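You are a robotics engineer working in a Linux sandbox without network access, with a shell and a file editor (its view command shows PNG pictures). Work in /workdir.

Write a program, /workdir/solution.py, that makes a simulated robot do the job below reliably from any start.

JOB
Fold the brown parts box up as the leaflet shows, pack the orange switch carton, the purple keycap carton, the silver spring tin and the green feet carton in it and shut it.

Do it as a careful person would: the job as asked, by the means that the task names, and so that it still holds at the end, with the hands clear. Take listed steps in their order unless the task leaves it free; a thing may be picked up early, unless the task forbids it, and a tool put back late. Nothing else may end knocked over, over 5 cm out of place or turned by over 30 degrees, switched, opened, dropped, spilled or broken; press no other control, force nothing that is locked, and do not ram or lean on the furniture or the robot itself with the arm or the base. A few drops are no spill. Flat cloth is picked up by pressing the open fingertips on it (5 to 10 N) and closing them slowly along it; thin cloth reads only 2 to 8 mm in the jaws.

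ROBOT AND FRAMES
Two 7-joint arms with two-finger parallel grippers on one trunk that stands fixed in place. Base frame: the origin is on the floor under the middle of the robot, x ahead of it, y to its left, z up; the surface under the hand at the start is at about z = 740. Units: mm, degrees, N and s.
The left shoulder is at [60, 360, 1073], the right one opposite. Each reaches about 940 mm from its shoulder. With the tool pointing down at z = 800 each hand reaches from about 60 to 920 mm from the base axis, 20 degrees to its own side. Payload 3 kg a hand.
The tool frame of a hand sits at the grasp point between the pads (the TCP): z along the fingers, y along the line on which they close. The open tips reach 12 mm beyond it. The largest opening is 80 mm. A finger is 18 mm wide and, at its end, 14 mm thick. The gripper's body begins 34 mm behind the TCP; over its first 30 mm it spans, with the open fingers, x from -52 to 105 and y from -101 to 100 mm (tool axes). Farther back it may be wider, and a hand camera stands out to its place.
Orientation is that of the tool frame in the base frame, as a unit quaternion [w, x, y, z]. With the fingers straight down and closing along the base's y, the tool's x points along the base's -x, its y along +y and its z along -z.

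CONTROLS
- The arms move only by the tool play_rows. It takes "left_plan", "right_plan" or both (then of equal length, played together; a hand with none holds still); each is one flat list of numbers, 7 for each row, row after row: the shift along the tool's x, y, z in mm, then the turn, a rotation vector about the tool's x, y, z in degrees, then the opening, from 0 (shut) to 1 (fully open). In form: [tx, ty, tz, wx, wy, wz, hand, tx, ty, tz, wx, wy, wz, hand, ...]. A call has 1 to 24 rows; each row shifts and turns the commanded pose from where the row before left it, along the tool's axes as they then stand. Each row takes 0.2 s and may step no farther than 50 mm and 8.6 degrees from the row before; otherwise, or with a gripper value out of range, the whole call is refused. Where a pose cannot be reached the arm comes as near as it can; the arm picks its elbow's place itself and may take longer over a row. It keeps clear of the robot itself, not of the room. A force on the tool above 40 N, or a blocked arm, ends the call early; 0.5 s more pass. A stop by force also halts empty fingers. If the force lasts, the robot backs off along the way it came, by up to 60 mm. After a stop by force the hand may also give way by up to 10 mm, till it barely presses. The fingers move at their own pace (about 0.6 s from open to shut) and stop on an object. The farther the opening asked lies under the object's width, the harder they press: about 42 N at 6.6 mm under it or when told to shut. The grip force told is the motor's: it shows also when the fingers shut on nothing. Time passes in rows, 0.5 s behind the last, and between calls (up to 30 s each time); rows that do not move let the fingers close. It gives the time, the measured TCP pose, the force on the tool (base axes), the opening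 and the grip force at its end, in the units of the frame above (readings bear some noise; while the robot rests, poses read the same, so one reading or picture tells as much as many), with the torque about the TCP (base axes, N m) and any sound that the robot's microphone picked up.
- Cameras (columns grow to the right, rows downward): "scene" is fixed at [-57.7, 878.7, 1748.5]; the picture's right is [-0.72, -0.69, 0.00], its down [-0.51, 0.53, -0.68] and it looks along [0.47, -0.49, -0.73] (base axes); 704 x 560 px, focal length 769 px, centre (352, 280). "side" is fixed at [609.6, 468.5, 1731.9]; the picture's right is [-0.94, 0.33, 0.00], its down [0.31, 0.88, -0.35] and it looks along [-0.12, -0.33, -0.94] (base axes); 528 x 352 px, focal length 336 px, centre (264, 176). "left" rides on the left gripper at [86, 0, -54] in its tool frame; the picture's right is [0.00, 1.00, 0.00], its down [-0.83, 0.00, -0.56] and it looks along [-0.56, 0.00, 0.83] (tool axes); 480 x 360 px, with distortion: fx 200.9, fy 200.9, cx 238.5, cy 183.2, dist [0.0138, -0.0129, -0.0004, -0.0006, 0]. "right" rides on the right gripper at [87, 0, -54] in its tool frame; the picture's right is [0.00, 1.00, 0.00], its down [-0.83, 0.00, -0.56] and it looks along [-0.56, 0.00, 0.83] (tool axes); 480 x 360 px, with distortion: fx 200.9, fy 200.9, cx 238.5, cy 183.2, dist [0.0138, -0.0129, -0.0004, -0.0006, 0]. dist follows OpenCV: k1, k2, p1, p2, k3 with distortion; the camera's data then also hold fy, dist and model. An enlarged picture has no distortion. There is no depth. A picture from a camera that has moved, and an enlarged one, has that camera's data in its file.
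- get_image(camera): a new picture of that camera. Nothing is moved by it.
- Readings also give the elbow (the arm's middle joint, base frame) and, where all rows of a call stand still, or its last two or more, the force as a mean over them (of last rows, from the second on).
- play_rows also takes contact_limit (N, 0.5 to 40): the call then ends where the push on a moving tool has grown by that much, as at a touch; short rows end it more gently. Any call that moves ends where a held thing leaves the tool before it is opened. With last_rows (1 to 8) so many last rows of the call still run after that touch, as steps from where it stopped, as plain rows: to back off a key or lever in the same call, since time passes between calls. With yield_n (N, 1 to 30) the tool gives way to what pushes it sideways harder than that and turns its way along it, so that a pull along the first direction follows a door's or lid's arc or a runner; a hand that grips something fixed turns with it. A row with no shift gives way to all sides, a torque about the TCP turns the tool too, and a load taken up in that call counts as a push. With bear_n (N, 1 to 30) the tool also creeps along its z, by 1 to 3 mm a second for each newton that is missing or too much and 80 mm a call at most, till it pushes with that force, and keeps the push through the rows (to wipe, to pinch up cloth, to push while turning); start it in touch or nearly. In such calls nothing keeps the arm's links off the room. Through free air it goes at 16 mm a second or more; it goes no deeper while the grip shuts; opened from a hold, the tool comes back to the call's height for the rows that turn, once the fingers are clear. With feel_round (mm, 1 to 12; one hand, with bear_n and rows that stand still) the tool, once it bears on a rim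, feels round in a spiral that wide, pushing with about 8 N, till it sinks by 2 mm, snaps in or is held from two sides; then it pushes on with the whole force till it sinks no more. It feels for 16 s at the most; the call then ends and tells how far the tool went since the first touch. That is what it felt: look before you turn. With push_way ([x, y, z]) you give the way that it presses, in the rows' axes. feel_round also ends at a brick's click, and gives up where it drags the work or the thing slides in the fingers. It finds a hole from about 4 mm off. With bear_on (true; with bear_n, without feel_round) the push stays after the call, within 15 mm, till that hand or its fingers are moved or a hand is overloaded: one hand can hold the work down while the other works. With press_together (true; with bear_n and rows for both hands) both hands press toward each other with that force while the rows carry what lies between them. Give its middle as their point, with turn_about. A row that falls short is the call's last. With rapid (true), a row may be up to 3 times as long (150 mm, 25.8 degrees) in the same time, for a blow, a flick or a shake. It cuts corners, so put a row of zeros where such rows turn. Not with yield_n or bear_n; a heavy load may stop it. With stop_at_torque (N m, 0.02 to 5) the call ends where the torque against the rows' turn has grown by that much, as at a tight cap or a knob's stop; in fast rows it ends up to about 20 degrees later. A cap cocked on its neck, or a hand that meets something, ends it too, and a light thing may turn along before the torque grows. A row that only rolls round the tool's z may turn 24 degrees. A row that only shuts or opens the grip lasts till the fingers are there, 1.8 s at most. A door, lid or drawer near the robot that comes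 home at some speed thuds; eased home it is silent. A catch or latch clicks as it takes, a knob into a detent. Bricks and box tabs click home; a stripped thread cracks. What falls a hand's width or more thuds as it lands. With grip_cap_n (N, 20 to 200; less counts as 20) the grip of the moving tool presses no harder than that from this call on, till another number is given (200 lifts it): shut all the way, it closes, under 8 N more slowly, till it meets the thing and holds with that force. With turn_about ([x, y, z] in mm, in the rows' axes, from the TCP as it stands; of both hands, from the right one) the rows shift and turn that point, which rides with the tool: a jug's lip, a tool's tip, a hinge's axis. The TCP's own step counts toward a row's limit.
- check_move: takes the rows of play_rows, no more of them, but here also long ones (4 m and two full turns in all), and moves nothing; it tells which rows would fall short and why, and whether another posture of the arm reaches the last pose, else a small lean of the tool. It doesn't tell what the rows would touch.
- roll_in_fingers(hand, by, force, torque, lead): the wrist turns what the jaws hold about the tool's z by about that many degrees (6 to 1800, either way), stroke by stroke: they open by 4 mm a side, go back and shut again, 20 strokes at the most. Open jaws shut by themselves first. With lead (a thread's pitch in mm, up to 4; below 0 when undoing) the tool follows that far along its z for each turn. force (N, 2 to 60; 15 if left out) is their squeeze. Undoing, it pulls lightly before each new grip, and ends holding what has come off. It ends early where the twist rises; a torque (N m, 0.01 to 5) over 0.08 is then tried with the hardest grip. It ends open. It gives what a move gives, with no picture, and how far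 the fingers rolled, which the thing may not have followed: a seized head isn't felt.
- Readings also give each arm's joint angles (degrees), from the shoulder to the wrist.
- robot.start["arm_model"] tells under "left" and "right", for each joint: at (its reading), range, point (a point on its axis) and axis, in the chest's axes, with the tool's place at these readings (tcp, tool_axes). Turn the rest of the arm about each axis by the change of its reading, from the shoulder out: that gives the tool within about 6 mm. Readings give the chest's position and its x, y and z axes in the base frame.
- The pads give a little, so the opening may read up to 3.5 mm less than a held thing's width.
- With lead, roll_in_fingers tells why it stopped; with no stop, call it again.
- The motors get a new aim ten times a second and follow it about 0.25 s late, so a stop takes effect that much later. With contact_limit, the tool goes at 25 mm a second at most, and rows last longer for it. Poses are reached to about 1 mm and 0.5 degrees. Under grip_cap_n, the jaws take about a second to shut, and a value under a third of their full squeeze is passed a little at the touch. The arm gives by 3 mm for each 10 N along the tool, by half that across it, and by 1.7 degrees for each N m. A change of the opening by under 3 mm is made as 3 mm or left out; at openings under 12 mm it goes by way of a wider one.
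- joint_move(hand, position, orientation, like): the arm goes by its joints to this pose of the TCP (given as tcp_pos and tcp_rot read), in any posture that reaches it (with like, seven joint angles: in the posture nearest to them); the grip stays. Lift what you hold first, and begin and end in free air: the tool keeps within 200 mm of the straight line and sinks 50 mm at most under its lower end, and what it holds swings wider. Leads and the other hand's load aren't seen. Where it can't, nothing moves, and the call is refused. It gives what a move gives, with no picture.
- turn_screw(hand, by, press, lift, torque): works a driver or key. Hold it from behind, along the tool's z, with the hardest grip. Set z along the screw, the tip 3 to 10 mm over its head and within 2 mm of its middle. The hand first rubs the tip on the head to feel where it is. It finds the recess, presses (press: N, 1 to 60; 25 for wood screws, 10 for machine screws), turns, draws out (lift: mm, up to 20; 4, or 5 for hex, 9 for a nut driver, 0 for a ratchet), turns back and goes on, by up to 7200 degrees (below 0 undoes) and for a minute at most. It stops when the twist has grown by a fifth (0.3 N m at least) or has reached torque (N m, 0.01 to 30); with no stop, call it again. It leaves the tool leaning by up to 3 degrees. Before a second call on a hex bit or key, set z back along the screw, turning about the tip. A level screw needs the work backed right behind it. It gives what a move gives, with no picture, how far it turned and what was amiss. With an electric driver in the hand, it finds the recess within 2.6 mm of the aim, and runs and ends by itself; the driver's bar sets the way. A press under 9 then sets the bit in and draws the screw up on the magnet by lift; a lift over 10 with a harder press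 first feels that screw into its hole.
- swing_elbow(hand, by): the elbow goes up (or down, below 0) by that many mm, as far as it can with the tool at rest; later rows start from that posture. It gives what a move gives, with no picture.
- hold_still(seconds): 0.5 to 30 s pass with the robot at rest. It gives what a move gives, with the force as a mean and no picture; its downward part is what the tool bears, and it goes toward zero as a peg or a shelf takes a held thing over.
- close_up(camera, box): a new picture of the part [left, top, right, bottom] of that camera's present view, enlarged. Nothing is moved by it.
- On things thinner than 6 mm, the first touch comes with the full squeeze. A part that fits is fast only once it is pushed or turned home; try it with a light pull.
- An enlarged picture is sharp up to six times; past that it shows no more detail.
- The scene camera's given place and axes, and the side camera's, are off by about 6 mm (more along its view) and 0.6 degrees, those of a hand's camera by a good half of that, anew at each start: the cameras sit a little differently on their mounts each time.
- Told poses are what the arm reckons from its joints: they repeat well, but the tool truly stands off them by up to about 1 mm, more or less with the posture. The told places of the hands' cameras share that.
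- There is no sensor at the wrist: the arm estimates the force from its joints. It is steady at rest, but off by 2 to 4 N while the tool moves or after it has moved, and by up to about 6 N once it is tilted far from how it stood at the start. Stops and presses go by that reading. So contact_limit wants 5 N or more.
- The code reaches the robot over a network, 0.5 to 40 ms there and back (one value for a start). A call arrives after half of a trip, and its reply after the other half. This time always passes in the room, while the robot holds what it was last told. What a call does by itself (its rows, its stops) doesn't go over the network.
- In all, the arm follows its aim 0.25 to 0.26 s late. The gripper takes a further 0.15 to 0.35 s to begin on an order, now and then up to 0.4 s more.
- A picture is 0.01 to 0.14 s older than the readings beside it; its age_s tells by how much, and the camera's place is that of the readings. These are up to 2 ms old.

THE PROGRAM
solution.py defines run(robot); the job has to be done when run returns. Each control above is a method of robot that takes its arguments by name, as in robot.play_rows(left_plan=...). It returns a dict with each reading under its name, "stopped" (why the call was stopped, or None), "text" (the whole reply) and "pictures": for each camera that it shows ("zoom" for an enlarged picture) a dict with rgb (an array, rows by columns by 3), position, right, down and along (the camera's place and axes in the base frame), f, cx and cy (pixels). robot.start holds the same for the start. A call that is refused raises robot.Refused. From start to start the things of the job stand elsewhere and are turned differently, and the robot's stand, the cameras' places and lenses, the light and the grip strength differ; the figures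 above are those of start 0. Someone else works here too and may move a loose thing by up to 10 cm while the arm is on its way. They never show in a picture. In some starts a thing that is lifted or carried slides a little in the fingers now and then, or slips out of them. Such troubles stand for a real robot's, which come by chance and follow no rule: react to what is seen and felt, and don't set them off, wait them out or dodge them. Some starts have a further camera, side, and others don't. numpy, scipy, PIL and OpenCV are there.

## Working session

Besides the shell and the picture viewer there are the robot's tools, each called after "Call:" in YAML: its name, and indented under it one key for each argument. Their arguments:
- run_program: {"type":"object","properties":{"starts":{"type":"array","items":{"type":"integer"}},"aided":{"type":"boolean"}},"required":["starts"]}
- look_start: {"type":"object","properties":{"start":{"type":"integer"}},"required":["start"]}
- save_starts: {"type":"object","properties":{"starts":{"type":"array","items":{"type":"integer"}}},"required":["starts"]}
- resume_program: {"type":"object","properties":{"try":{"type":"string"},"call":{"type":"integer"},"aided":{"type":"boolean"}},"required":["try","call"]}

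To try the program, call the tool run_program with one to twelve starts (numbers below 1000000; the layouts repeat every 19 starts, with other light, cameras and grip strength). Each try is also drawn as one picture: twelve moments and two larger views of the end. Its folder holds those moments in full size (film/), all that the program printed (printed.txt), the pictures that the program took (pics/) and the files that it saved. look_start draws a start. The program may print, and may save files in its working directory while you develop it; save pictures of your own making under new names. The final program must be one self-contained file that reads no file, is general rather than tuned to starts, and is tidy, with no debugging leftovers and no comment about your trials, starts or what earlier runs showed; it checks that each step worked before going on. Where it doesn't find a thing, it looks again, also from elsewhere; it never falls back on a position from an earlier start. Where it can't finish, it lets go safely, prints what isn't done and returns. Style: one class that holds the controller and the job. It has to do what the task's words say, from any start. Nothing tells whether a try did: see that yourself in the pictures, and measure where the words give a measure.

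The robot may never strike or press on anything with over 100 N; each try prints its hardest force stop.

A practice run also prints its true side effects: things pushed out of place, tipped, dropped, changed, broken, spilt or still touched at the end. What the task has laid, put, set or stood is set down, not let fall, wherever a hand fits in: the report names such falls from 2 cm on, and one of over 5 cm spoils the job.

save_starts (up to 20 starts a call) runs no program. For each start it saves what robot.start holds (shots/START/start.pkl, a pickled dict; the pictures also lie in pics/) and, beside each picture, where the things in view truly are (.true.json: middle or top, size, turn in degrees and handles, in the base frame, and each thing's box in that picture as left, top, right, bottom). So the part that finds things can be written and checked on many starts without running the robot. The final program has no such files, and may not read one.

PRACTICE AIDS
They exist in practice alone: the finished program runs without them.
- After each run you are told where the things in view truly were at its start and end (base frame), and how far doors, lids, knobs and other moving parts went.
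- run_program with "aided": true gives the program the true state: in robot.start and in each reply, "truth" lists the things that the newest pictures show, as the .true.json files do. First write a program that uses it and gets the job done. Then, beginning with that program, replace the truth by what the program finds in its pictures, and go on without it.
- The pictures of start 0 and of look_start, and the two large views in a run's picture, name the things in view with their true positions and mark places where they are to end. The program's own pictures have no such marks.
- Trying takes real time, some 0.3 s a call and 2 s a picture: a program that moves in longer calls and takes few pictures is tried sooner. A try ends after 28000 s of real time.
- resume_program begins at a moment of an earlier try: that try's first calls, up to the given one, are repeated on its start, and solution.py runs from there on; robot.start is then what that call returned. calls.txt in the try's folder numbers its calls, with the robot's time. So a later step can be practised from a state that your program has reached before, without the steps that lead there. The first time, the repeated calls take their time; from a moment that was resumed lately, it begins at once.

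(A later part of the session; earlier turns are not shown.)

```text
truly, at the end (base frame, mm): brown parts box middle [499.0, 148.0, 741.0], turned -24.0 degrees; orange switch carton middle [510.0, 170.0, 753.0], turned -24.0 degrees; brown parts box inside top [499.0, 150.0, 743.0], turned -24.0 degrees; purple keycap carton middle [491.0, 128.0, 752.0], turned 156.0 degrees; silver spring tin middle [556.0, 119.0, 752.0], turned 99.0 degrees; green feet carton middle [441.0, 173.0, 752.0], turned 66.0 degrees; brown parts box wall top middle [475.0, 95.0, 791.0], turned to 87.8 degrees (shut 90.0, open 0.0); brown parts box right front ear middle [537.0, 67.0, 766.0], turned to 89.6 degrees (shut 90.0, open 0.0); brown parts box front wall middle [474.0, 92.0, 766.0], turned to 89.4 degrees (shut 90.0, open 0.0); brown parts box inner wall middle [477.0, 98.0, 767.0], turned to 91.4 degrees (shut 90.0, open 0.0); brown parts box lid flap middle [478.0, 102.0, 767.0], turned to 85.6 degrees (shut 90.0, open 0.0); brown parts box right lid wing middle [585.0, 115.0, 771.0], turned to 89.3 degrees (shut 90.0, open 0.0); brown parts box lid middle [502.0, 155.0, 789.0], turned to 94.1 degrees (shut 90.0, open 0.0); brown parts box right side middle [587.0, 109.0, 766.0], turned to 89.5 degrees (shut 90.0, open 0.0); blue order tray middle [478.0, -109.0, 746.0], turned 98.0 degrees; brown parts box left back ear middle [459.0, 230.0, 766.0], turned to 89.4 degrees (shut 90.0, open 0.0)
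truly, parts that move: brown parts box back wall turns from 90 (shut) to 0 (open) degrees: -0 at the start, -1 to 91.2 on the way, 87.5 at the end; brown parts box left back ear turns from 90 (shut) to 0 (open) degrees: 0 at the start, -11.9 to 145.6 on the way, 89.4 at the end; brown parts box lid turns from 90 (shut) to 0 (open) degrees: -0 at the start, -0.5 to 94.1 on the way, 94.1 at the end; brown parts box left lid wing turns from 90 (shut) to 0 (open) degrees: 0 at the start, 0 to 154.2 on the way, 90.6 at the end; brown parts box left side turns from 90 (shut) to 0 (open) degrees: 0 at the start, 0 to 140.3 on the way, 89.5 at the end; brown parts box lid flap turns from 90 (shut) to 0 (open) degrees: 0 at the start, -0.3 to 116.5 on the way, 85.6 at the end; brown parts box right back ear turns from 90 (shut) to 0 (open) degrees: 0 at the start, -9.4 to 144.7 on the way, 89.4 at the end; brown parts box front wall turns from 90 (shut) to 0 (open) degrees: -0 at the start, -0 to 91.1 on the way, 89.4 at the end
The box is folded, packed and shut.

start 8016: the program ran to its end; ended at 1013 s after 608 calls; force stops 0; side effects: none; picture: runs/157_start8016/film.png
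truly, at the start (base frame, mm): brown parts box middle [484.0, 248.0, 741.0], turned 44.0 degrees; orange switch carton middle [415.0, -222.0, 754.0], turned 107.0 degrees; brown parts box inside top [483.0, 250.0, 743.0], turned 44.0 degrees; purple keycap carton middle [466.0, -111.0, 753.0], turned 100.0 degrees; silver spring tin middle [490.0, -208.0, 753.0], turned 104.0 degrees; green feet carton middle [391.0, -125.0, 753.0], turned 110.0 degrees; brown parts box back wall middle [425.0, 311.0, 741.0], turned to -0.0 degrees (shut 90.0, open 0.0); brown parts box front wall middle [544.0, 186.0, 741.0], turned to -0.0 degrees (shut 90.0, open 0.0); brown parts box right side middle [572.0, 332.0, 741.0], turned to 0.0 degrees (shut 90.0, open 0.0); brown parts box wall top middle [563.0, 166.0, 741.0], turned to -0.0 degrees (shut 90.0, open 0.0); brown parts box left side middle [397.0, 164.0, 741.0], turned to 0.0 degrees (shut 90.0, open 0.0); brown parts box right back ear middle [512.0, 394.0, 741.0], turned to 0.0 degrees (shut 90.0, open 0.0); brown parts box right front ear middle [632.0, 269.0, 741.0], turned to -0.0 degrees (shut 90.0, open 0.0); brown parts box left back ear middle [338.0, 226.0, 741.0], turned to 0.0 degrees (shut 90.0, open 0.0); brown parts box inner wall middle [582.0, 146.0, 741.0], turned to -0.0 degrees (shut 90.0, open 0.0); brown parts box lid middle [368.0, 369.0, 741.0], turned to -0.0 degrees (shut 90.0, open 0.0)
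truly, at the end (base frame, mm): brown parts box middle [500.0, 149.0, 741.0], turned -24.0 degrees; orange switch carton middle [510.0, 173.0, 753.0], turned -24.0 degrees; brown parts box inside top [500.0, 151.0, 743.0], turned -24.0 degrees; purple keycap carton middle [491.0, 129.0, 752.0], turned 156.0 degrees; silver spring tin middle [558.0, 121.0, 752.0], turned 105.0 degrees; green feet carton middle [441.0, 175.0, 752.0], turned 66.0 degrees; brown parts box wall top middle [476.0, 96.0, 791.0], turned to 86.8 degrees (shut 90.0, open 0.0); brown parts box right front ear middle [537.0, 69.0, 766.0], turned to 89.6 degrees (shut 90.0, open 0.0); brown parts box front wall middle [474.0, 93.0, 766.0], turned to 89.4 degrees (shut 90.0, open 0.0); brown parts box inner wall middle [477.0, 100.0, 767.0], turned to 92.3 degrees (shut 90.0, open 0.0); brown parts box lid flap middle [479.0, 104.0, 765.0], turned to 84.4 degrees (shut 90.0, open 0.0); brown parts box lid middle [503.0, 156.0, 788.0], turned to 95.3 degrees (shut 90.0, open 0.0); brown parts box right lid wing middle [586.0, 117.0, 770.0], turned to 89.7 degrees (shut 90.0, open 0.0); brown parts box right side middle [588.0, 110.0, 766.0], turned to 89.8 degrees (shut 90.0, open 0.0); brown parts box left back ear middle [461.0, 231.0, 766.0], turned to 89.5 degrees (shut 90.0, open 0.0); brown parts box left front ear middle [414.0, 124.0, 766.0], turned to 89.6 degrees (shut 90.0, open 0.0)
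truly, parts that move: brown parts box back wall turns from 90 (shut) to 0 (open) degrees: -0 at the start, -1 to 90.9 on the way, 87.6 at the end; brown parts box front wall turns from 90 (shut) to 0 (open) degrees: -0 at the start, -0 to 91.1 on the way, 89.4 at the end; brown parts box right side turns from 90 (shut) to 0 (open) degrees: 0 at the start, 0 to 139 on the way, 89.8 at the end; brown parts box wall top turns from 90 (shut) to 0 (open) degrees: -0 at the start, -0 to 92.7 on the way, 86.8 at the end; brown parts box left side turns from 90 (shut) to 0 (open) degrees: 0 at the start, 0 to 139.6 on the way, 89.8 at the end; brown parts box right back ear turns from 90 (shut) to 0 (open) degrees: 0 at the start, -9.2 to 145.3 on the way, 89.4 at the end; brown parts box right front ear turns from 90 (shut) to 0 (open) degrees: -0 at the start, -9.2 to 145.1 on the way, 89.6 at the end; brown parts box left back ear turns from 90 (shut) to 0 (open) degrees: 0 at the start, -10.5 to 145.7 on the way, 89.5 at the end
pack the green feet carton: the green feet carton has moved
The box is folded, packed and shut.

start 8017: the program ran to its end; ended at 984 s after 590 calls; force stops 0; side effects: none; picture: runs/157_start8017/film.png
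truly, at the start (base frame, mm): brown parts box middle [544.0, 266.0, 741.0], turned 169.0 degrees; orange switch carton middle [445.0, -135.0, 754.0], turned -63.0 degrees; brown parts box inside top [543.0, 265.0, 743.0], turned 169.0 degrees; purple keycap carton middle [414.0, -253.0, 753.0], turned -70.0 degrees; silver spring tin middle [374.0, -161.0, 753.0], turned -66.0 degrees; green feet carton middle [485.0, -227.0, 753.0], turned -60.0 degrees; brown parts box back wall middle [527.0, 182.0, 741.0], turned to -0.0 degrees (shut 90.0, open 0.0); brown parts box right back ear middle [408.0, 206.0, 741.0], turned to 0.0 degrees (shut 90.0, open 0.0); brown parts box lid middle [511.0, 102.0, 741.0], turned to -0.0 degrees (shut 90.0, open 0.0); brown parts box right side middle [425.0, 290.0, 741.0], turned to 0.0 degrees (shut 90.0, open 0.0); brown parts box front wall middle [561.0, 351.0, 741.0], turned to -0.0 degrees (shut 90.0, open 0.0); brown parts box left back ear middle [645.0, 158.0, 741.0], turned to 0.0 degrees (shut 90.0, open 0.0); brown parts box left side middle [663.0, 242.0, 741.0], turned to 0.0 degrees (shut 90.0, open 0.0); blue order tray middle [428.0, -192.0, 746.0], turned -66.0 degrees; brown parts box right lid wing middle [402.0, 121.0, 741.0], turned to 0.0 degrees (shut 90.0, open 0.0); brown parts box wall top middle [566.0, 378.0, 741.0], turned to -0.0 degrees (shut 90.0, open 0.0)
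truly, at the end (base frame, mm): brown parts box middle [502.0, 149.0, 741.0], turned -24.0 degrees; orange switch carton middle [512.0, 173.0, 753.0], turned 156.0 degrees; purple keycap carton middle [493.0, 132.0, 752.0], turned -25.0 degrees; silver spring tin middle [559.0, 121.0, 752.0], turned -66.0 degrees; green feet carton middle [445.0, 177.0, 752.0], turned -115.0 degrees; brown parts box wall top middle [478.0, 96.0, 791.0], turned to 87.6 degrees (shut 90.0, open 0.0); brown parts box right front ear middle [540.0, 69.0, 766.0], turned to 89.6 degrees (shut 90.0, open 0.0); brown parts box front wall middle [477.0, 93.0, 766.0], turned to 89.4 degrees (shut 90.0, open 0.0); brown parts box inner wall middle [480.0, 99.0, 767.0], turned to 91.5 degrees (shut 90.0, open 0.0); brown parts box lid flap middle [482.0, 104.0, 768.0], turned to 85.9 degrees (shut 90.0, open 0.0); brown parts box lid middle [505.0, 156.0, 789.0], turned to 93.8 degrees (shut 90.0, open 0.0); brown parts box right lid wing middle [588.0, 116.0, 771.0], turned to 90.1 degrees (shut 90.0, open 0.0); brown parts box right side middle [590.0, 110.0, 766.0], turned to 89.5 degrees (shut 90.0, open 0.0); brown parts box left front ear middle [417.0, 124.0, 766.0], turned to 89.6 degrees (shut 90.0, open 0.0); brown parts box left back ear middle [463.0, 231.0, 766.0], turned to 89.4 degrees (shut 90.0, open 0.0); brown parts box back wall middle [528.0, 207.0, 766.0], turned to 87.5 degrees (shut 90.0, open 0.0)
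truly, parts that move: brown parts box back wall turns from 90 (shut) to 0 (open) degrees: -0 at the start, -1 to 90.6 on the way, 87.5 at the end; brown parts box right back ear turns from 90 (shut) to 0 (open) degrees: 0 at the start, -7.5 to 145.3 on the way, 89.5 at the end; brown parts box lid turns from 90 (shut) to 0 (open) degrees: -0 at the start, -0.4 to 93.8 on the way, 93.8 at the end; brown parts box right side turns from 90 (shut) to 0 (open) degrees: 0 at the start, 0 to 138.2 on the way, 89.5 at the end; brown parts box front wall turns from 90 (shut) to 0 (open) degrees: -0 at the start, -0 to 91.2 on the way, 89.4 at the end; brown parts box left back ear turns from 90 (shut) to 0 (open) degrees: 0 at the start, -9.6 to 145.9 on the way, 89.4 at the end; brown parts box left side turns from 90 (shut) to 0 (open) degrees: 0 at the start, 0 to 139.2 on the way, 89.5 at the end; brown parts box right lid wing turns from 90 (shut) to 0 (open) degrees: 0 at the start, 0 to 153.1 on the way, 90.1 at the end
The box is folded, packed and shut.

start 8018: the program ran to its end; ended at 1077 s after 659 calls; force stops 0; side effects: none; picture: runs/157_start8018/film.png
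truly, at the start (base frame, mm): brown parts box middle [546.0, 277.0, 741.0], turned -4.0 degrees; orange switch carton middle [519.0, -182.0, 754.0], turned 157.0 degrees; brown parts box inside top [546.0, 278.0, 743.0], turned -4.0 degrees; purple keycap carton middle [467.0, -73.0, 753.0], turned 150.0 degrees; silver spring tin middle [557.0, -116.0, 753.0], turned 154.0 degrees; green feet carton middle [429.0, -139.0, 753.0], turned 160.0 degrees; blue order tray middle [495.0, -129.0, 746.0], turned 154.0 degrees; brown parts box back wall middle [552.0, 363.0, 741.0], turned to -0.0 degrees (shut 90.0, open 0.0); brown parts box right back ear middle [673.0, 353.0, 741.0], turned to 0.0 degrees (shut 90.0, open 0.0); brown parts box right side middle [667.0, 268.0, 741.0], turned to 0.0 degrees (shut 90.0, open 0.0); brown parts box lid middle [558.0, 443.0, 741.0], turned to -0.0 degrees (shut 90.0, open 0.0); brown parts box front wall middle [540.0, 191.0, 741.0], turned to -0.0 degrees (shut 90.0, open 0.0); brown parts box right lid wing middle [668.0, 438.0, 741.0], turned to 0.0 degrees (shut 90.0, open 0.0); brown parts box left back ear middle [431.0, 371.0, 741.0], turned to 0.0 degrees (shut 90.0, open 0.0); brown parts box left side middle [425.0, 285.0, 741.0], turned to 0.0 degrees (shut 90.0, open 0.0); brown parts box wall top middle [538.0, 163.0, 741.0], turned to -0.0 degrees (shut 90.0, open 0.0)
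truly, at the end (base frame, mm): brown parts box middle [498.0, 148.0, 741.0], turned -24.0 degrees; orange switch carton middle [509.0, 170.0, 753.0], turned 155.0 degrees; brown parts box inside top [499.0, 150.0, 743.0], turned -24.0 degrees; purple keycap carton middle [489.0, 128.0, 752.0], turned 155.0 degrees; silver spring tin middle [555.0, 120.0, 752.0], turned 152.0 degrees; green feet carton middle [440.0, 174.0, 752.0], turned 65.0 degrees; brown parts box wall top middle [474.0, 95.0, 791.0], turned to 86.3 degrees (shut 90.0, open 0.0); brown parts box right front ear middle [535.0, 67.0, 766.0], turned to 89.6 degrees (shut 90.0, open 0.0); brown parts box front wall middle [472.0, 92.0, 766.0], turned to 89.4 degrees (shut 90.0, open 0.0); brown parts box inner wall middle [475.0, 99.0, 767.0], turned to 92.8 degrees (shut 90.0, open 0.0); brown parts box lid flap middle [477.0, 103.0, 766.0], turned to 85.1 degrees (shut 90.0, open 0.0); brown parts box right lid wing middle [584.0, 115.0, 770.0], turned to 89.1 degrees (shut 90.0, open 0.0); brown parts box lid middle [501.0, 155.0, 788.0], turned to 94.6 degrees (shut 90.0, open 0.0); brown parts box right side middle [586.0, 108.0, 766.0], turned to 89.6 degrees (shut 90.0, open 0.0); brown parts box left back ear middle [459.0, 230.0, 766.0], turned to 89.5 degrees (shut 90.0, open 0.0); brown parts box left front ear middle [412.0, 123.0, 766.0], turned to 89.6 degrees (shut 90.0, open 0.0)
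truly, parts that move: brown parts box back wall turns from 90 (shut) to 0 (open) degrees: -0 at the start, -1.1 to 91 on the way, 87.6 at the end; brown parts box right back ear turns from 90 (shut) to 0 (open) degrees: 0 at the start, -5.9 to 145 on the way, 89.4 at the end; brown parts box right side turns from 90 (shut) to 0 (open) degrees: 0 at the start, 0 to 137.4 on the way, 89.6 at the end; brown parts box lid turns from 90 (shut) to 0 (open) degrees: -0 at the start, -0.5 to 94.6 on the way, 94.6 at the end; brown parts box front wall turns from 90 (shut) to 0 (open) degrees: -0 at the start, -0 to 91.2 on the way, 89.4 at the end; brown parts box right lid wing turns from 90 (shut) to 0 (open) degrees: 0 at the start, 0 to 151.5 on the way, 89.1 at the end; brown parts box left back ear turns from 90 (shut) to 0 (open) degrees: 0 at the start, -8.1 to 145.3 on the way, 89.5 at the end; brown parts box left side turns from 90 (shut) to 0 (open) degrees: 0 at the start, 0 to 138.5 on the way, 89.6 at the end
pack the orange switch carton: the orange switch carton has moved
pack the orange switch carton: the fingers cannot get round the orange switch carton
pack the orange switch carton: the orange switch carton first had to be laid out flat
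The box is folded, packed and shut.

start 8019: the program ran to its end; ended at 1016 s after 611 calls; force stops 0; side effects: none; picture: runs/157_start8019/film.png
truly, at the start (base frame, mm): brown parts box middle [487.0, 187.0, 741.0], turned 44.0 degrees; orange switch carton middle [433.0, -98.0, 754.0], turned -7.0 degrees; brown parts box inside top [486.0, 189.0, 743.0], turned 44.0 degrees; purple keycap carton middle [514.0, -190.0, 753.0], turned -14.0 degrees; silver spring tin middle [415.0, -172.0, 753.0], turned -10.0 degrees; green feet carton middle [532.0, -116.0, 753.0], turned -4.0 degrees; blue order tray middle [471.0, -144.0, 746.0], turned -10.0 degrees; brown parts box front wall middle [547.0, 126.0, 741.0], turned to -0.0 degrees (shut 90.0, open 0.0); brown parts box wall top middle [567.0, 106.0, 741.0], turned to -0.0 degrees (shut 90.0, open 0.0); brown parts box back wall middle [427.0, 249.0, 741.0], turned to -0.0 degrees (shut 90.0, open 0.0); brown parts box right side middle [574.0, 272.0, 741.0], turned to 0.0 degrees (shut 90.0, open 0.0); brown parts box inner wall middle [586.0, 86.0, 741.0], turned to -0.0 degrees (shut 90.0, open 0.0); brown parts box right front ear middle [635.0, 209.0, 741.0], turned to -0.0 degrees (shut 90.0, open 0.0); brown parts box left side middle [400.0, 103.0, 741.0], turned to 0.0 degrees (shut 90.0, open 0.0); brown parts box right back ear middle [514.0, 333.0, 741.0], turned to 0.0 degrees (shut 90.0, open 0.0); brown parts box left front ear middle [461.0, 40.0, 741.0], turned to -0.0 degrees (shut 90.0, open 0.0)
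truly, at the end (base frame, mm): brown parts box middle [501.0, 149.0, 741.0], turned -24.0 degrees; orange switch carton middle [512.0, 174.0, 753.0], turned 156.0 degrees; brown parts box inside top [502.0, 151.0, 743.0], turned -24.0 degrees; silver spring tin middle [558.0, 121.0, 752.0], turned -10.0 degrees; green feet carton middle [445.0, 177.0, 752.0], turned -115.0 degrees; brown parts box wall top middle [477.0, 96.0, 791.0], turned to 89.3 degrees (shut 90.0, open 0.0); brown parts box front wall middle [476.0, 93.0, 766.0], turned to 89.4 degrees (shut 90.0, open 0.0); brown parts box inner wall middle [479.0, 100.0, 767.0], turned to 89.9 degrees (shut 90.0, open 0.0); brown parts box lid flap middle [480.0, 104.0, 766.0], turned to 85.2 degrees (shut 90.0, open 0.0); brown parts box lid middle [504.0, 156.0, 788.0], turned to 94.5 degrees (shut 90.0, open 0.0); brown parts box right lid wing middle [588.0, 115.0, 770.0], turned to 88.3 degrees (shut 90.0, open 0.0); brown parts box right side middle [589.0, 109.0, 766.0], turned to 89.6 degrees (shut 90.0, open 0.0); brown parts box left back ear middle [463.0, 231.0, 766.0], turned to 89.5 degrees (shut 90.0, open 0.0); brown parts box left front ear middle [416.0, 124.0, 766.0], turned to 89.6 degrees (shut 90.0, open 0.0); brown parts box back wall middle [527.0, 206.0, 766.0], turned to 87.5 degrees (shut 90.0, open 0.0); blue order tray middle [471.0, -144.0, 746.0], turned -10.0 degrees
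truly, parts that move: brown parts box front wall turns from 90 (shut) to 0 (open) degrees: -0 at the start, -0 to 91.1 on the way, 89.4 at the end; brown parts box wall top turns from 90 (shut) to 0 (open) degrees: -0 at the start, -0 to 95.6 on the way, 89.3 at the end; brown parts box back wall turns from 90 (shut) to 0 (open) degrees: -0 at the start, -1.1 to 90.9 on the way, 87.5 at the end; brown parts box right side turns from 90 (shut) to 0 (open) degrees: 0 at the start, 0 to 138.5 on the way, 89.6 at the end; brown parts box inner wall turns from 90 (shut) to 0 (open) degrees: -0 at the start, -0 to 109.4 on the way, 89.9 at the end; brown parts box right front ear turns from 90 (shut) to 0 (open) degrees: -0 at the start, -8.2 to 144.4 on the way, 89.6 at the end; brown parts box left side turns from 90 (shut) to 0 (open) degrees: 0 at the start, 0 to 139.2 on the way, 89.6 at the end; brown parts box right back ear turns from 90 (shut) to 0 (open) degrees: 0 at the start, -8.2 to 145.1 on the way, 89.3 at the end
pack the green feet carton: the green feet carton has moved
The box is folded, packed and shut.
```

```bash
cd /workdir && cat > tmp/last.py <<'E'
import sys,glob
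from PIL import Image, ImageDraw
R=sorted(glob.glob(f'runs/{sys.argv[1]}_*')); M=Image.new('RGB',(260*5,200*2*((len(R)+4)//5)))
for i,d in enumerate(R):
    P=sorted(glob.glob(d+'/pics/*_right.png'))
    for j,f in enumerate((P[-3],P[-1])):
        im=Image.open(f).convert('RGB').crop((110,70,370,270)); ImageDraw.Draw(im).text((3,3),d[-4:],fill=(255,255,0)); M.paste(im,(260*(i%5),200*(2*(i//5)+j)))
M.save('tmp/m.png')
E
python3 tmp/last.py 157; python3 - <<'E'
import glob
from PIL import Image, ImageDraw
d='/workdir/runs/157_start8018'
P=sorted(glob.glob(d+'/pics/*_right.png')); L=set(int(f[-12:-9]) for f in glob.glob(d+'/pics/*_left.png'))
solo=[f for f in P if int(f[-13:-10])-1 not in L and int(f[-13:-10])>0][:15]
M=Image.new('RGB',(320*5,240*3))
for i,f in enumerate(solo):
    im=Image.open(f).convert('RGB').resize((320,240)); ImageDraw.Draw(im).text((3,3),f[-13:],fill=(255,255,0)); M.paste(im,(320*(i%5),240*(i//5)))
M.save('/workdir/tmp/m1.png')
E
```

```text
(no output)
```

View /workdir/tmp/m.png

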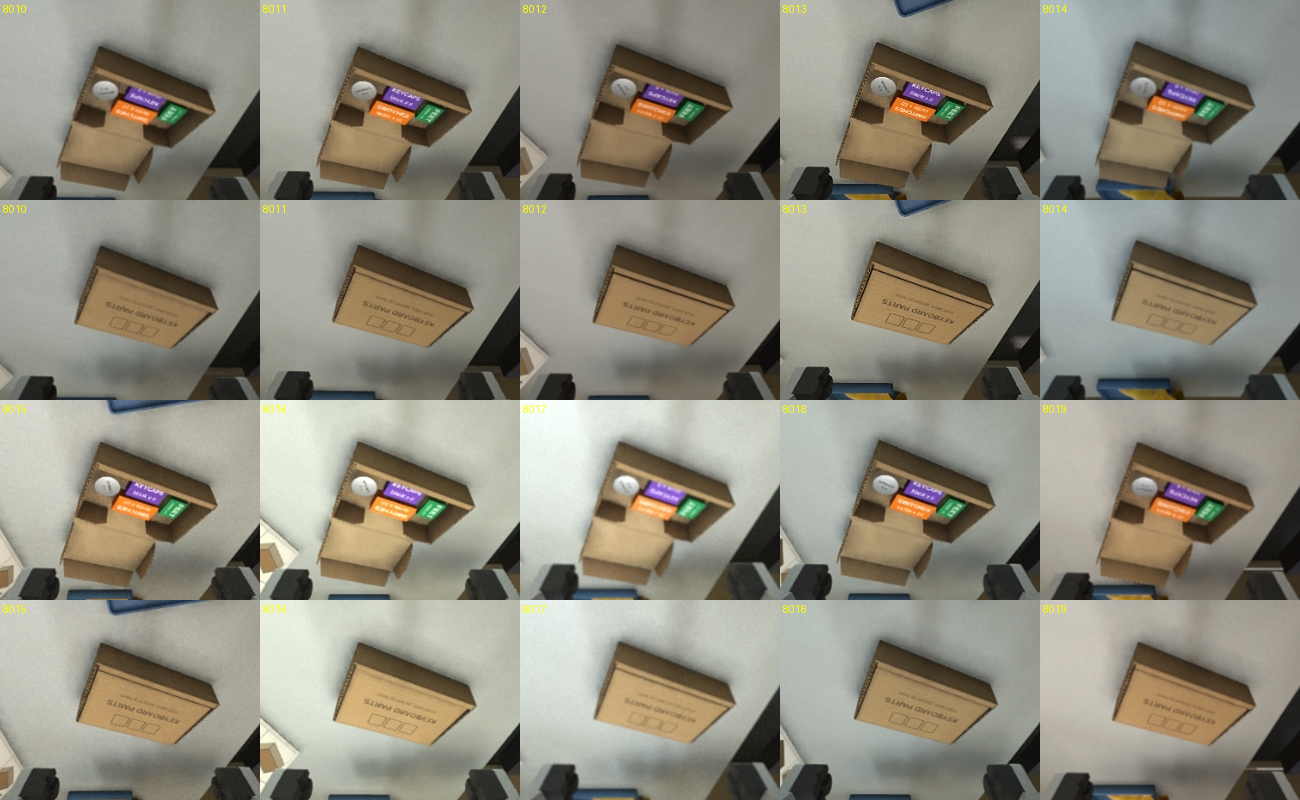

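View /workdir/tmp/m1.png

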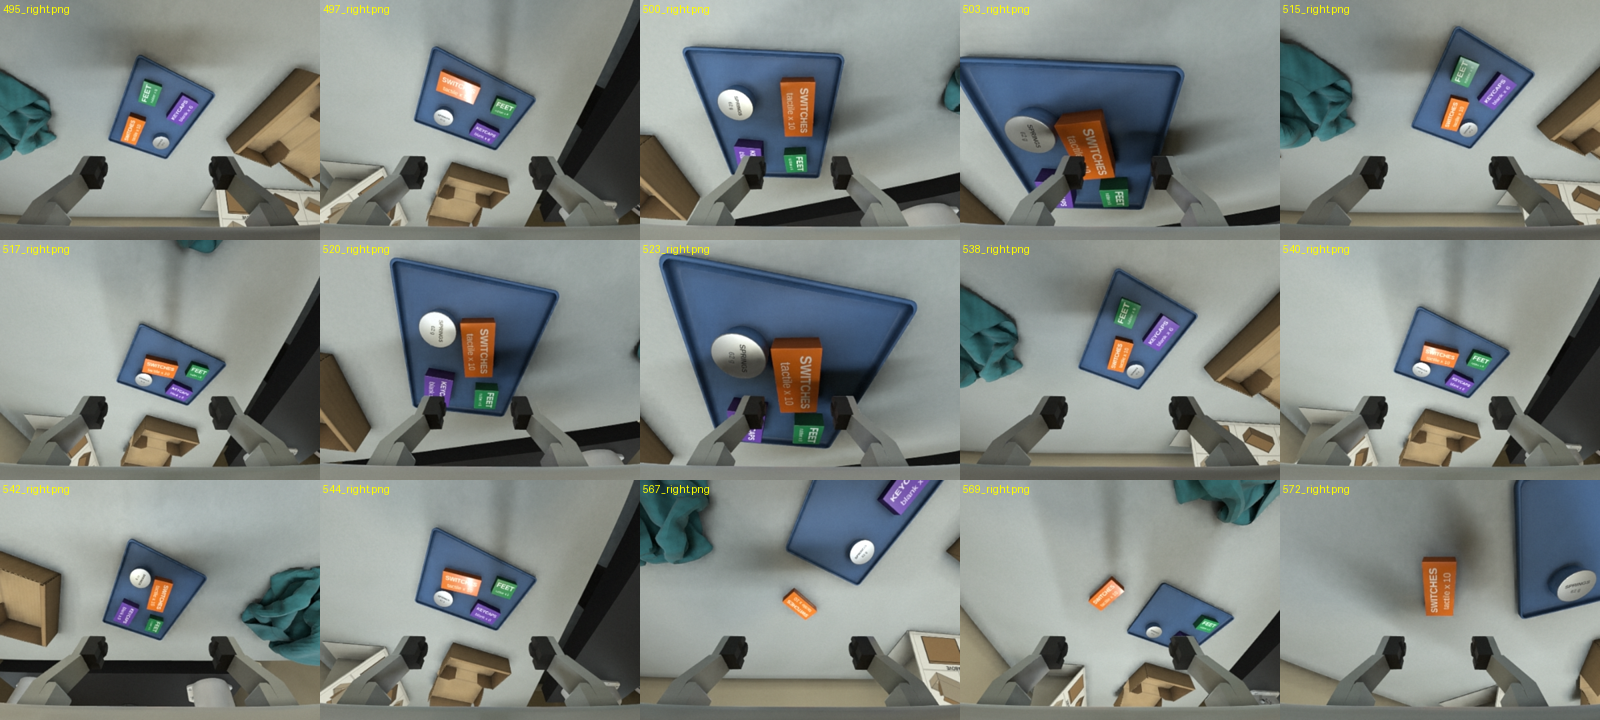

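```bash
cd /workdir && cat src/*.py | cmp - solution.py && cmp solution.py solution_157.py && echo same && wc -l solution.py && python3 -m py_compile solution.py && echo compiled
```

```text
same
1547 solution.py
compiled
```

Call:
run_program:
  starts: [8020,8021,8022,8023,8024,8025,8026,8027,8028,8029]

```text
start 8020: the program ran to its end; ended at 992 s after 589 calls; force stops 0; side effects: none; picture: runs/158_start8020/film.png
truly, at the start (base frame, mm): brown parts box middle [544.0, 262.0, 741.0], turned -35.0 degrees; orange switch carton middle [584.0, -211.0, 754.0], turned 143.0 degrees; brown parts box inside top [545.0, 263.0, 743.0], turned -35.0 degrees; purple keycap carton middle [561.0, -91.0, 753.0], turned 136.0 degrees; silver spring tin middle [637.0, -156.0, 753.0], turned 140.0 degrees; green feet carton middle [508.0, -146.0, 753.0], turned 146.0 degrees; blue order tray middle [574.0, -153.0, 746.0], turned 140.0 degrees; brown parts box back wall middle [593.0, 333.0, 741.0], turned to -0.0 degrees (shut 90.0, open 0.0); brown parts box right side middle [643.0, 192.0, 741.0], turned to 0.0 degrees (shut 90.0, open 0.0); brown parts box right back ear middle [692.0, 263.0, 741.0], turned to 0.0 degrees (shut 90.0, open 0.0); brown parts box front wall middle [494.0, 191.0, 741.0], turned to -0.0 degrees (shut 90.0, open 0.0); brown parts box lid middle [640.0, 399.0, 741.0], turned to -0.0 degrees (shut 90.0, open 0.0); brown parts box left side middle [444.0, 331.0, 741.0], turned to 0.0 degrees (shut 90.0, open 0.0); brown parts box left back ear middle [494.0, 401.0, 741.0], turned to 0.0 degrees (shut 90.0, open 0.0); brown parts box wall top middle [478.0, 168.0, 741.0], turned to -0.0 degrees (shut 90.0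, open 0.0); brown parts box right front ear middle [593.0, 121.0, 741.0], turned to -0.0 degrees (shut 90.0, open 0.0)
truly, at the end (base frame, mm): brown parts box middle [502.0, 148.0, 741.0], turned -24.0 degrees; orange switch carton middle [513.0, 171.0, 753.0], turned -24.0 degrees; brown parts box inside top [503.0, 149.0, 743.0], turned -24.0 degrees; purple keycap carton middle [493.0, 130.0, 752.0], turned 156.0 degrees; silver spring tin middle [559.0, 119.0, 752.0], turned 141.0 degrees; green feet carton middle [445.0, 174.0, 752.0], turned 66.0 degrees; brown parts box wall top middle [478.0, 94.0, 791.0], turned to 88.3 degrees (shut 90.0, open 0.0); brown parts box right front ear middle [540.0, 67.0, 766.0], turned to 89.6 degrees (shut 90.0, open 0.0); brown parts box front wall middle [477.0, 91.0, 766.0], turned to 89.4 degrees (shut 90.0, open 0.0); brown parts box inner wall middle [480.0, 98.0, 767.0], turned to 90.9 degrees (shut 90.0, open 0.0); brown parts box lid flap middle [482.0, 102.0, 768.0], turned to 86.0 degrees (shut 90.0, open 0.0); brown parts box lid middle [505.0, 154.0, 789.0], turned to 93.7 degrees (shut 90.0, open 0.0); brown parts box right lid wing middle [588.0, 115.0, 771.0], turned to 89.6 degrees (shut 90.0, open 0.0); brown parts box right side middle [591.0, 108.0, 766.0], turned to 89.5 degrees (shut 90.0, open 0.0); brown parts box left front ear middle [417.0, 122.0, 766.0], turned to 89.6 degrees (shut 90.0, open 0.0); brown parts box left back ear middle [463.0, 229.0, 766.0], turned to 89.4 degrees (shut 90.0, open 0.0)
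truly, parts that move: brown parts box back wall turns from 90 (shut) to 0 (open) degrees: -0 at the start, -1.1 to 90.6 on the way, 87.5 at the end; brown parts box right side turns from 90 (shut) to 0 (open) degrees: 0 at the start, 0 to 138.4 on the way, 89.5 at the end; brown parts box right back ear turns from 90 (shut) to 0 (open) degrees: 0 at the start, -7.9 to 145.5 on the way, 90 at the end; brown parts box front wall turns from 90 (shut) to 0 (open) degrees: -0 at the start, -0 to 91.2 on the way, 89.4 at the end; brown parts box lid turns from 90 (shut) to 0 (open) degrees: -0 at the start, -0.5 to 93.8 on the way, 93.7 at the end; brown parts box left side turns from 90 (shut) to 0 (open) degrees: 0 at the start, 0 to 139 on the way, 89.5 at the end; brown parts box left back ear turns from 90 (shut) to 0 (open) degrees: 0 at the start, -9.3 to 145.4 on the way, 89.4 at the end; brown parts box wall top turns from 90 (shut) to 0 (open) degrees: -0 at the start, -0 to 93.6 on the way, 88.3 at the end
The box is folded, packed and shut.

start 8021: the program ran to its end; ended at 994 s after 590 calls; force stops 0; side effects: none; picture: runs/158_start8021/film.png
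truly, at the start (base frame, mm): brown parts box middle [557.0, 257.0, 741.0], turned -7.0 degrees; orange switch carton middle [426.0, -258.0, 754.0], turned 150.0 degrees; brown parts box inside top [557.0, 259.0, 743.0], turned -7.0 degrees; purple keycap carton middle [388.0, -143.0, 753.0], turned 143.0 degrees; silver spring tin middle [472.0, -197.0, 753.0], turned 147.0 degrees; green feet carton middle [343.0, -204.0, 753.0], turned 153.0 degrees; brown parts box front wall middle [547.0, 171.0, 741.0], turned to -0.0 degrees (shut 90.0, open 0.0); brown parts box left front ear middle [426.0, 184.0, 741.0], turned to -0.0 degrees (shut 90.0, open 0.0); brown parts box wall top middle [543.0, 144.0, 741.0], turned to -0.0 degrees (shut 90.0, open 0.0); brown parts box inner wall middle [540.0, 116.0, 741.0], turned to -0.0 degrees (shut 90.0, open 0.0); brown parts box left side middle [436.0, 271.0, 741.0], turned to 0.0 degrees (shut 90.0, open 0.0); blue order tray middle [409.0, -202.0, 746.0], turned 147.0 degrees; brown parts box back wall middle [567.0, 343.0, 741.0], turned to -0.0 degrees (shut 90.0, open 0.0); brown parts box left back ear middle [446.0, 356.0, 741.0], turned to 0.0 degrees (shut 90.0, open 0.0); brown parts box right front ear middle [667.0, 156.0, 741.0], turned to -0.0 degrees (shut 90.0, open 0.0); brown parts box right side middle [677.0, 243.0, 741.0], turned to 0.0 degrees (shut 90.0, open 0.0)
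truly, at the end (base frame, mm): brown parts box middle [498.0, 150.0, 741.0], turned -23.0 degrees; orange switch carton middle [510.0, 172.0, 753.0], turned -24.0 degrees; purple keycap carton middle [490.0, 131.0, 752.0], turned 156.0 degrees; silver spring tin middle [555.0, 123.0, 752.0], turned 148.0 degrees; green feet carton middle [441.0, 175.0, 752.0], turned 67.0 degrees; brown parts box wall top middle [475.0, 96.0, 791.0], turned to 87.2 degrees (shut 90.0, open 0.0); brown parts box right front ear middle [537.0, 69.0, 766.0], turned to 89.6 degrees (shut 90.0, open 0.0); brown parts box front wall middle [474.0, 93.0, 766.0], turned to 89.4 degrees (shut 90.0, open 0.0); brown parts box inner wall middle [477.0, 100.0, 767.0], turned to 92.0 degrees (shut 90.0, open 0.0); brown parts box lid flap middle [478.0, 104.0, 766.0], turned to 85.1 degrees (shut 90.0, open 0.0); brown parts box lid middle [501.0, 156.0, 788.0], turned to 94.6 degrees (shut 90.0, open 0.0); brown parts box right lid wing middle [585.0, 118.0, 770.0], turned to 89.3 degrees (shut 90.0, open 0.0); brown parts box right side middle [587.0, 111.0, 766.0], turned to 89.6 degrees (shut 90.0, open 0.0); brown parts box left back ear middle [458.0, 231.0, 766.0], turned to 89.5 degrees (shut 90.0, open 0.0); brown parts box back wall middle [523.0, 207.0, 766.0], turned to 87.6 degrees (shut 90.0, open 0.0); brown parts box right back ear middle [585.0, 176.0, 766.0], turned to 89.6 degrees (shut 90.0, open 0.0)
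truly, parts that move: brown parts box front wall turns from 90 (shut) to 0 (open) degrees: -0 at the start, -0 to 91.1 on the way, 89.4 at the end; brown parts box left front ear turns from 90 (shut) to 0 (open) degrees: -0 at the start, -7.1 to 144.8 on the way, 89.6 at the end; brown parts box wall top turns from 90 (shut) to 0 (open) degrees: -0 at the start, -0 to 93.9 on the way, 87.2 at the end; brown parts box inner wall turns from 90 (shut) to 0 (open) degrees: -0 at the start, -0 to 108.9 on the way, 92 at the end; brown parts box left side turns from 90 (shut) to 0 (open) degrees: 0 at the start, 0 to 138 on the way, 89.6 at the end; brown parts box back wall turns from 90 (shut) to 0 (open) degrees: -0 at the start, -1.1 to 90.6 on the way, 87.6 at the end; brown parts box left back ear turns from 90 (shut) to 0 (open) degrees: 0 at the start, -7.1 to 145.2 on the way, 89.5 at the end; brown parts box right front ear turns from 90 (shut) to 0 (open) degrees: -0 at the start, -9.6 to 144.8 on the way, 89.6 at the end
The box is folded, packed and shut.

start 8022: the program ran to its end; ended at 1007 s after 589 calls; force stops 0; side effects: none; picture: runs/158_start8022/film.png
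truly, at the start (base frame, mm): brown parts box middle [554.0, 134.0, 741.0], turned -78.0 degrees; orange switch carton middle [437.0, -211.0, 754.0], turned 50.0 degrees; brown parts box inside top [556.0, 134.0, 743.0], turned -78.0 degrees; purple keycap carton middle [558.0, -193.0, 753.0], turned 43.0 degrees; silver spring tin middle [490.0, -266.0, 753.0], turned 47.0 degrees; green feet carton middle [505.0, -137.0, 753.0], turned 53.0 degrees; blue order tray middle [496.0, -204.0, 746.0], turned 47.0 degrees; teal t-shirt middle [529.0, -536.0, 786.0], its own corners (two of the hem, then the upper outer ends) [[627.0, -579.0, 742.0], [595.0, -560.0, 741.0], [626.0, -496.0, 770.0], [625.0, -510.0, 744.0]], the middle of its top edge [470.0, -515.0, 819.0], 12% lying open; brown parts box left side middle [530.0, 253.0, 741.0], turned to 0.0 degrees (shut 90.0, open 0.0); brown parts box front wall middle [470.0, 117.0, 741.0], turned to -0.0 degrees (shut 90.0, open 0.0); brown parts box back wall middle [639.0, 151.0, 741.0], turned to -0.0 degrees (shut 90.0, open 0.0); brown parts box left front ear middle [444.0, 235.0, 741.0], turned to -0.0 degrees (shut 90.0, open 0.0); brown parts box wall top middle [442.0, 111.0, 741.0], turned to -0.0 degrees (shut 90.0, open 0.0); brown parts box left back ear middle [614.0, 270.0, 741.0], turned to 0.0 degrees (shut 90.0, open 0.0); brown parts box inner wall middle [416.0, 106.0, 741.0], turned to -0.0 degrees (shut 90.0, open 0.0); brown parts box right side middle [579.0, 15.0, 741.0], turned to 0.0 degrees (shut 90.0, open 0.0)
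truly, at the end (base frame, mm): brown parts box middle [500.0, 149.0, 741.0], turned -24.0 degrees; orange switch carton middle [511.0, 172.0, 753.0], turned -24.0 degrees; brown parts box inside top [501.0, 150.0, 743.0], turned -24.0 degrees; purple keycap carton middle [492.0, 131.0, 752.0], turned -24.0 degrees; silver spring tin middle [559.0, 121.0, 752.0], turned 48.0 degrees; green feet carton middle [442.0, 176.0, 752.0], turned -114.0 degrees; brown parts box wall top middle [477.0, 95.0, 791.0], turned to 88.2 degrees (shut 90.0, open 0.0); brown parts box right front ear middle [539.0, 68.0, 766.0], turned to 89.6 degrees (shut 90.0, open 0.0); brown parts box front wall middle [475.0, 92.0, 766.0], turned to 89.4 degrees (shut 90.0, open 0.0); brown parts box lid flap middle [480.0, 103.0, 770.0], turned to 87.4 degrees (shut 90.0, open 0.0); brown parts box inner wall middle [478.0, 99.0, 767.0], turned to 90.9 degrees (shut 90.0, open 0.0); brown parts box lid middle [503.0, 155.0, 790.0], turned to 92.3 degrees (shut 90.0, open 0.0); brown parts box right lid wing middle [586.0, 115.0, 772.0], turned to 90.7 degrees (shut 90.0, open 0.0); brown parts box right side middle [589.0, 110.0, 766.0], turned to 89.3 degrees (shut 90.0, open 0.0); brown parts box left front ear middle [415.0, 122.0, 766.0], turned to 89.6 degrees (shut 90.0, open 0.0); brown parts box left back ear middle [460.0, 230.0, 766.0], turned to 89.4 degrees (shut 90.0, open 0.0)
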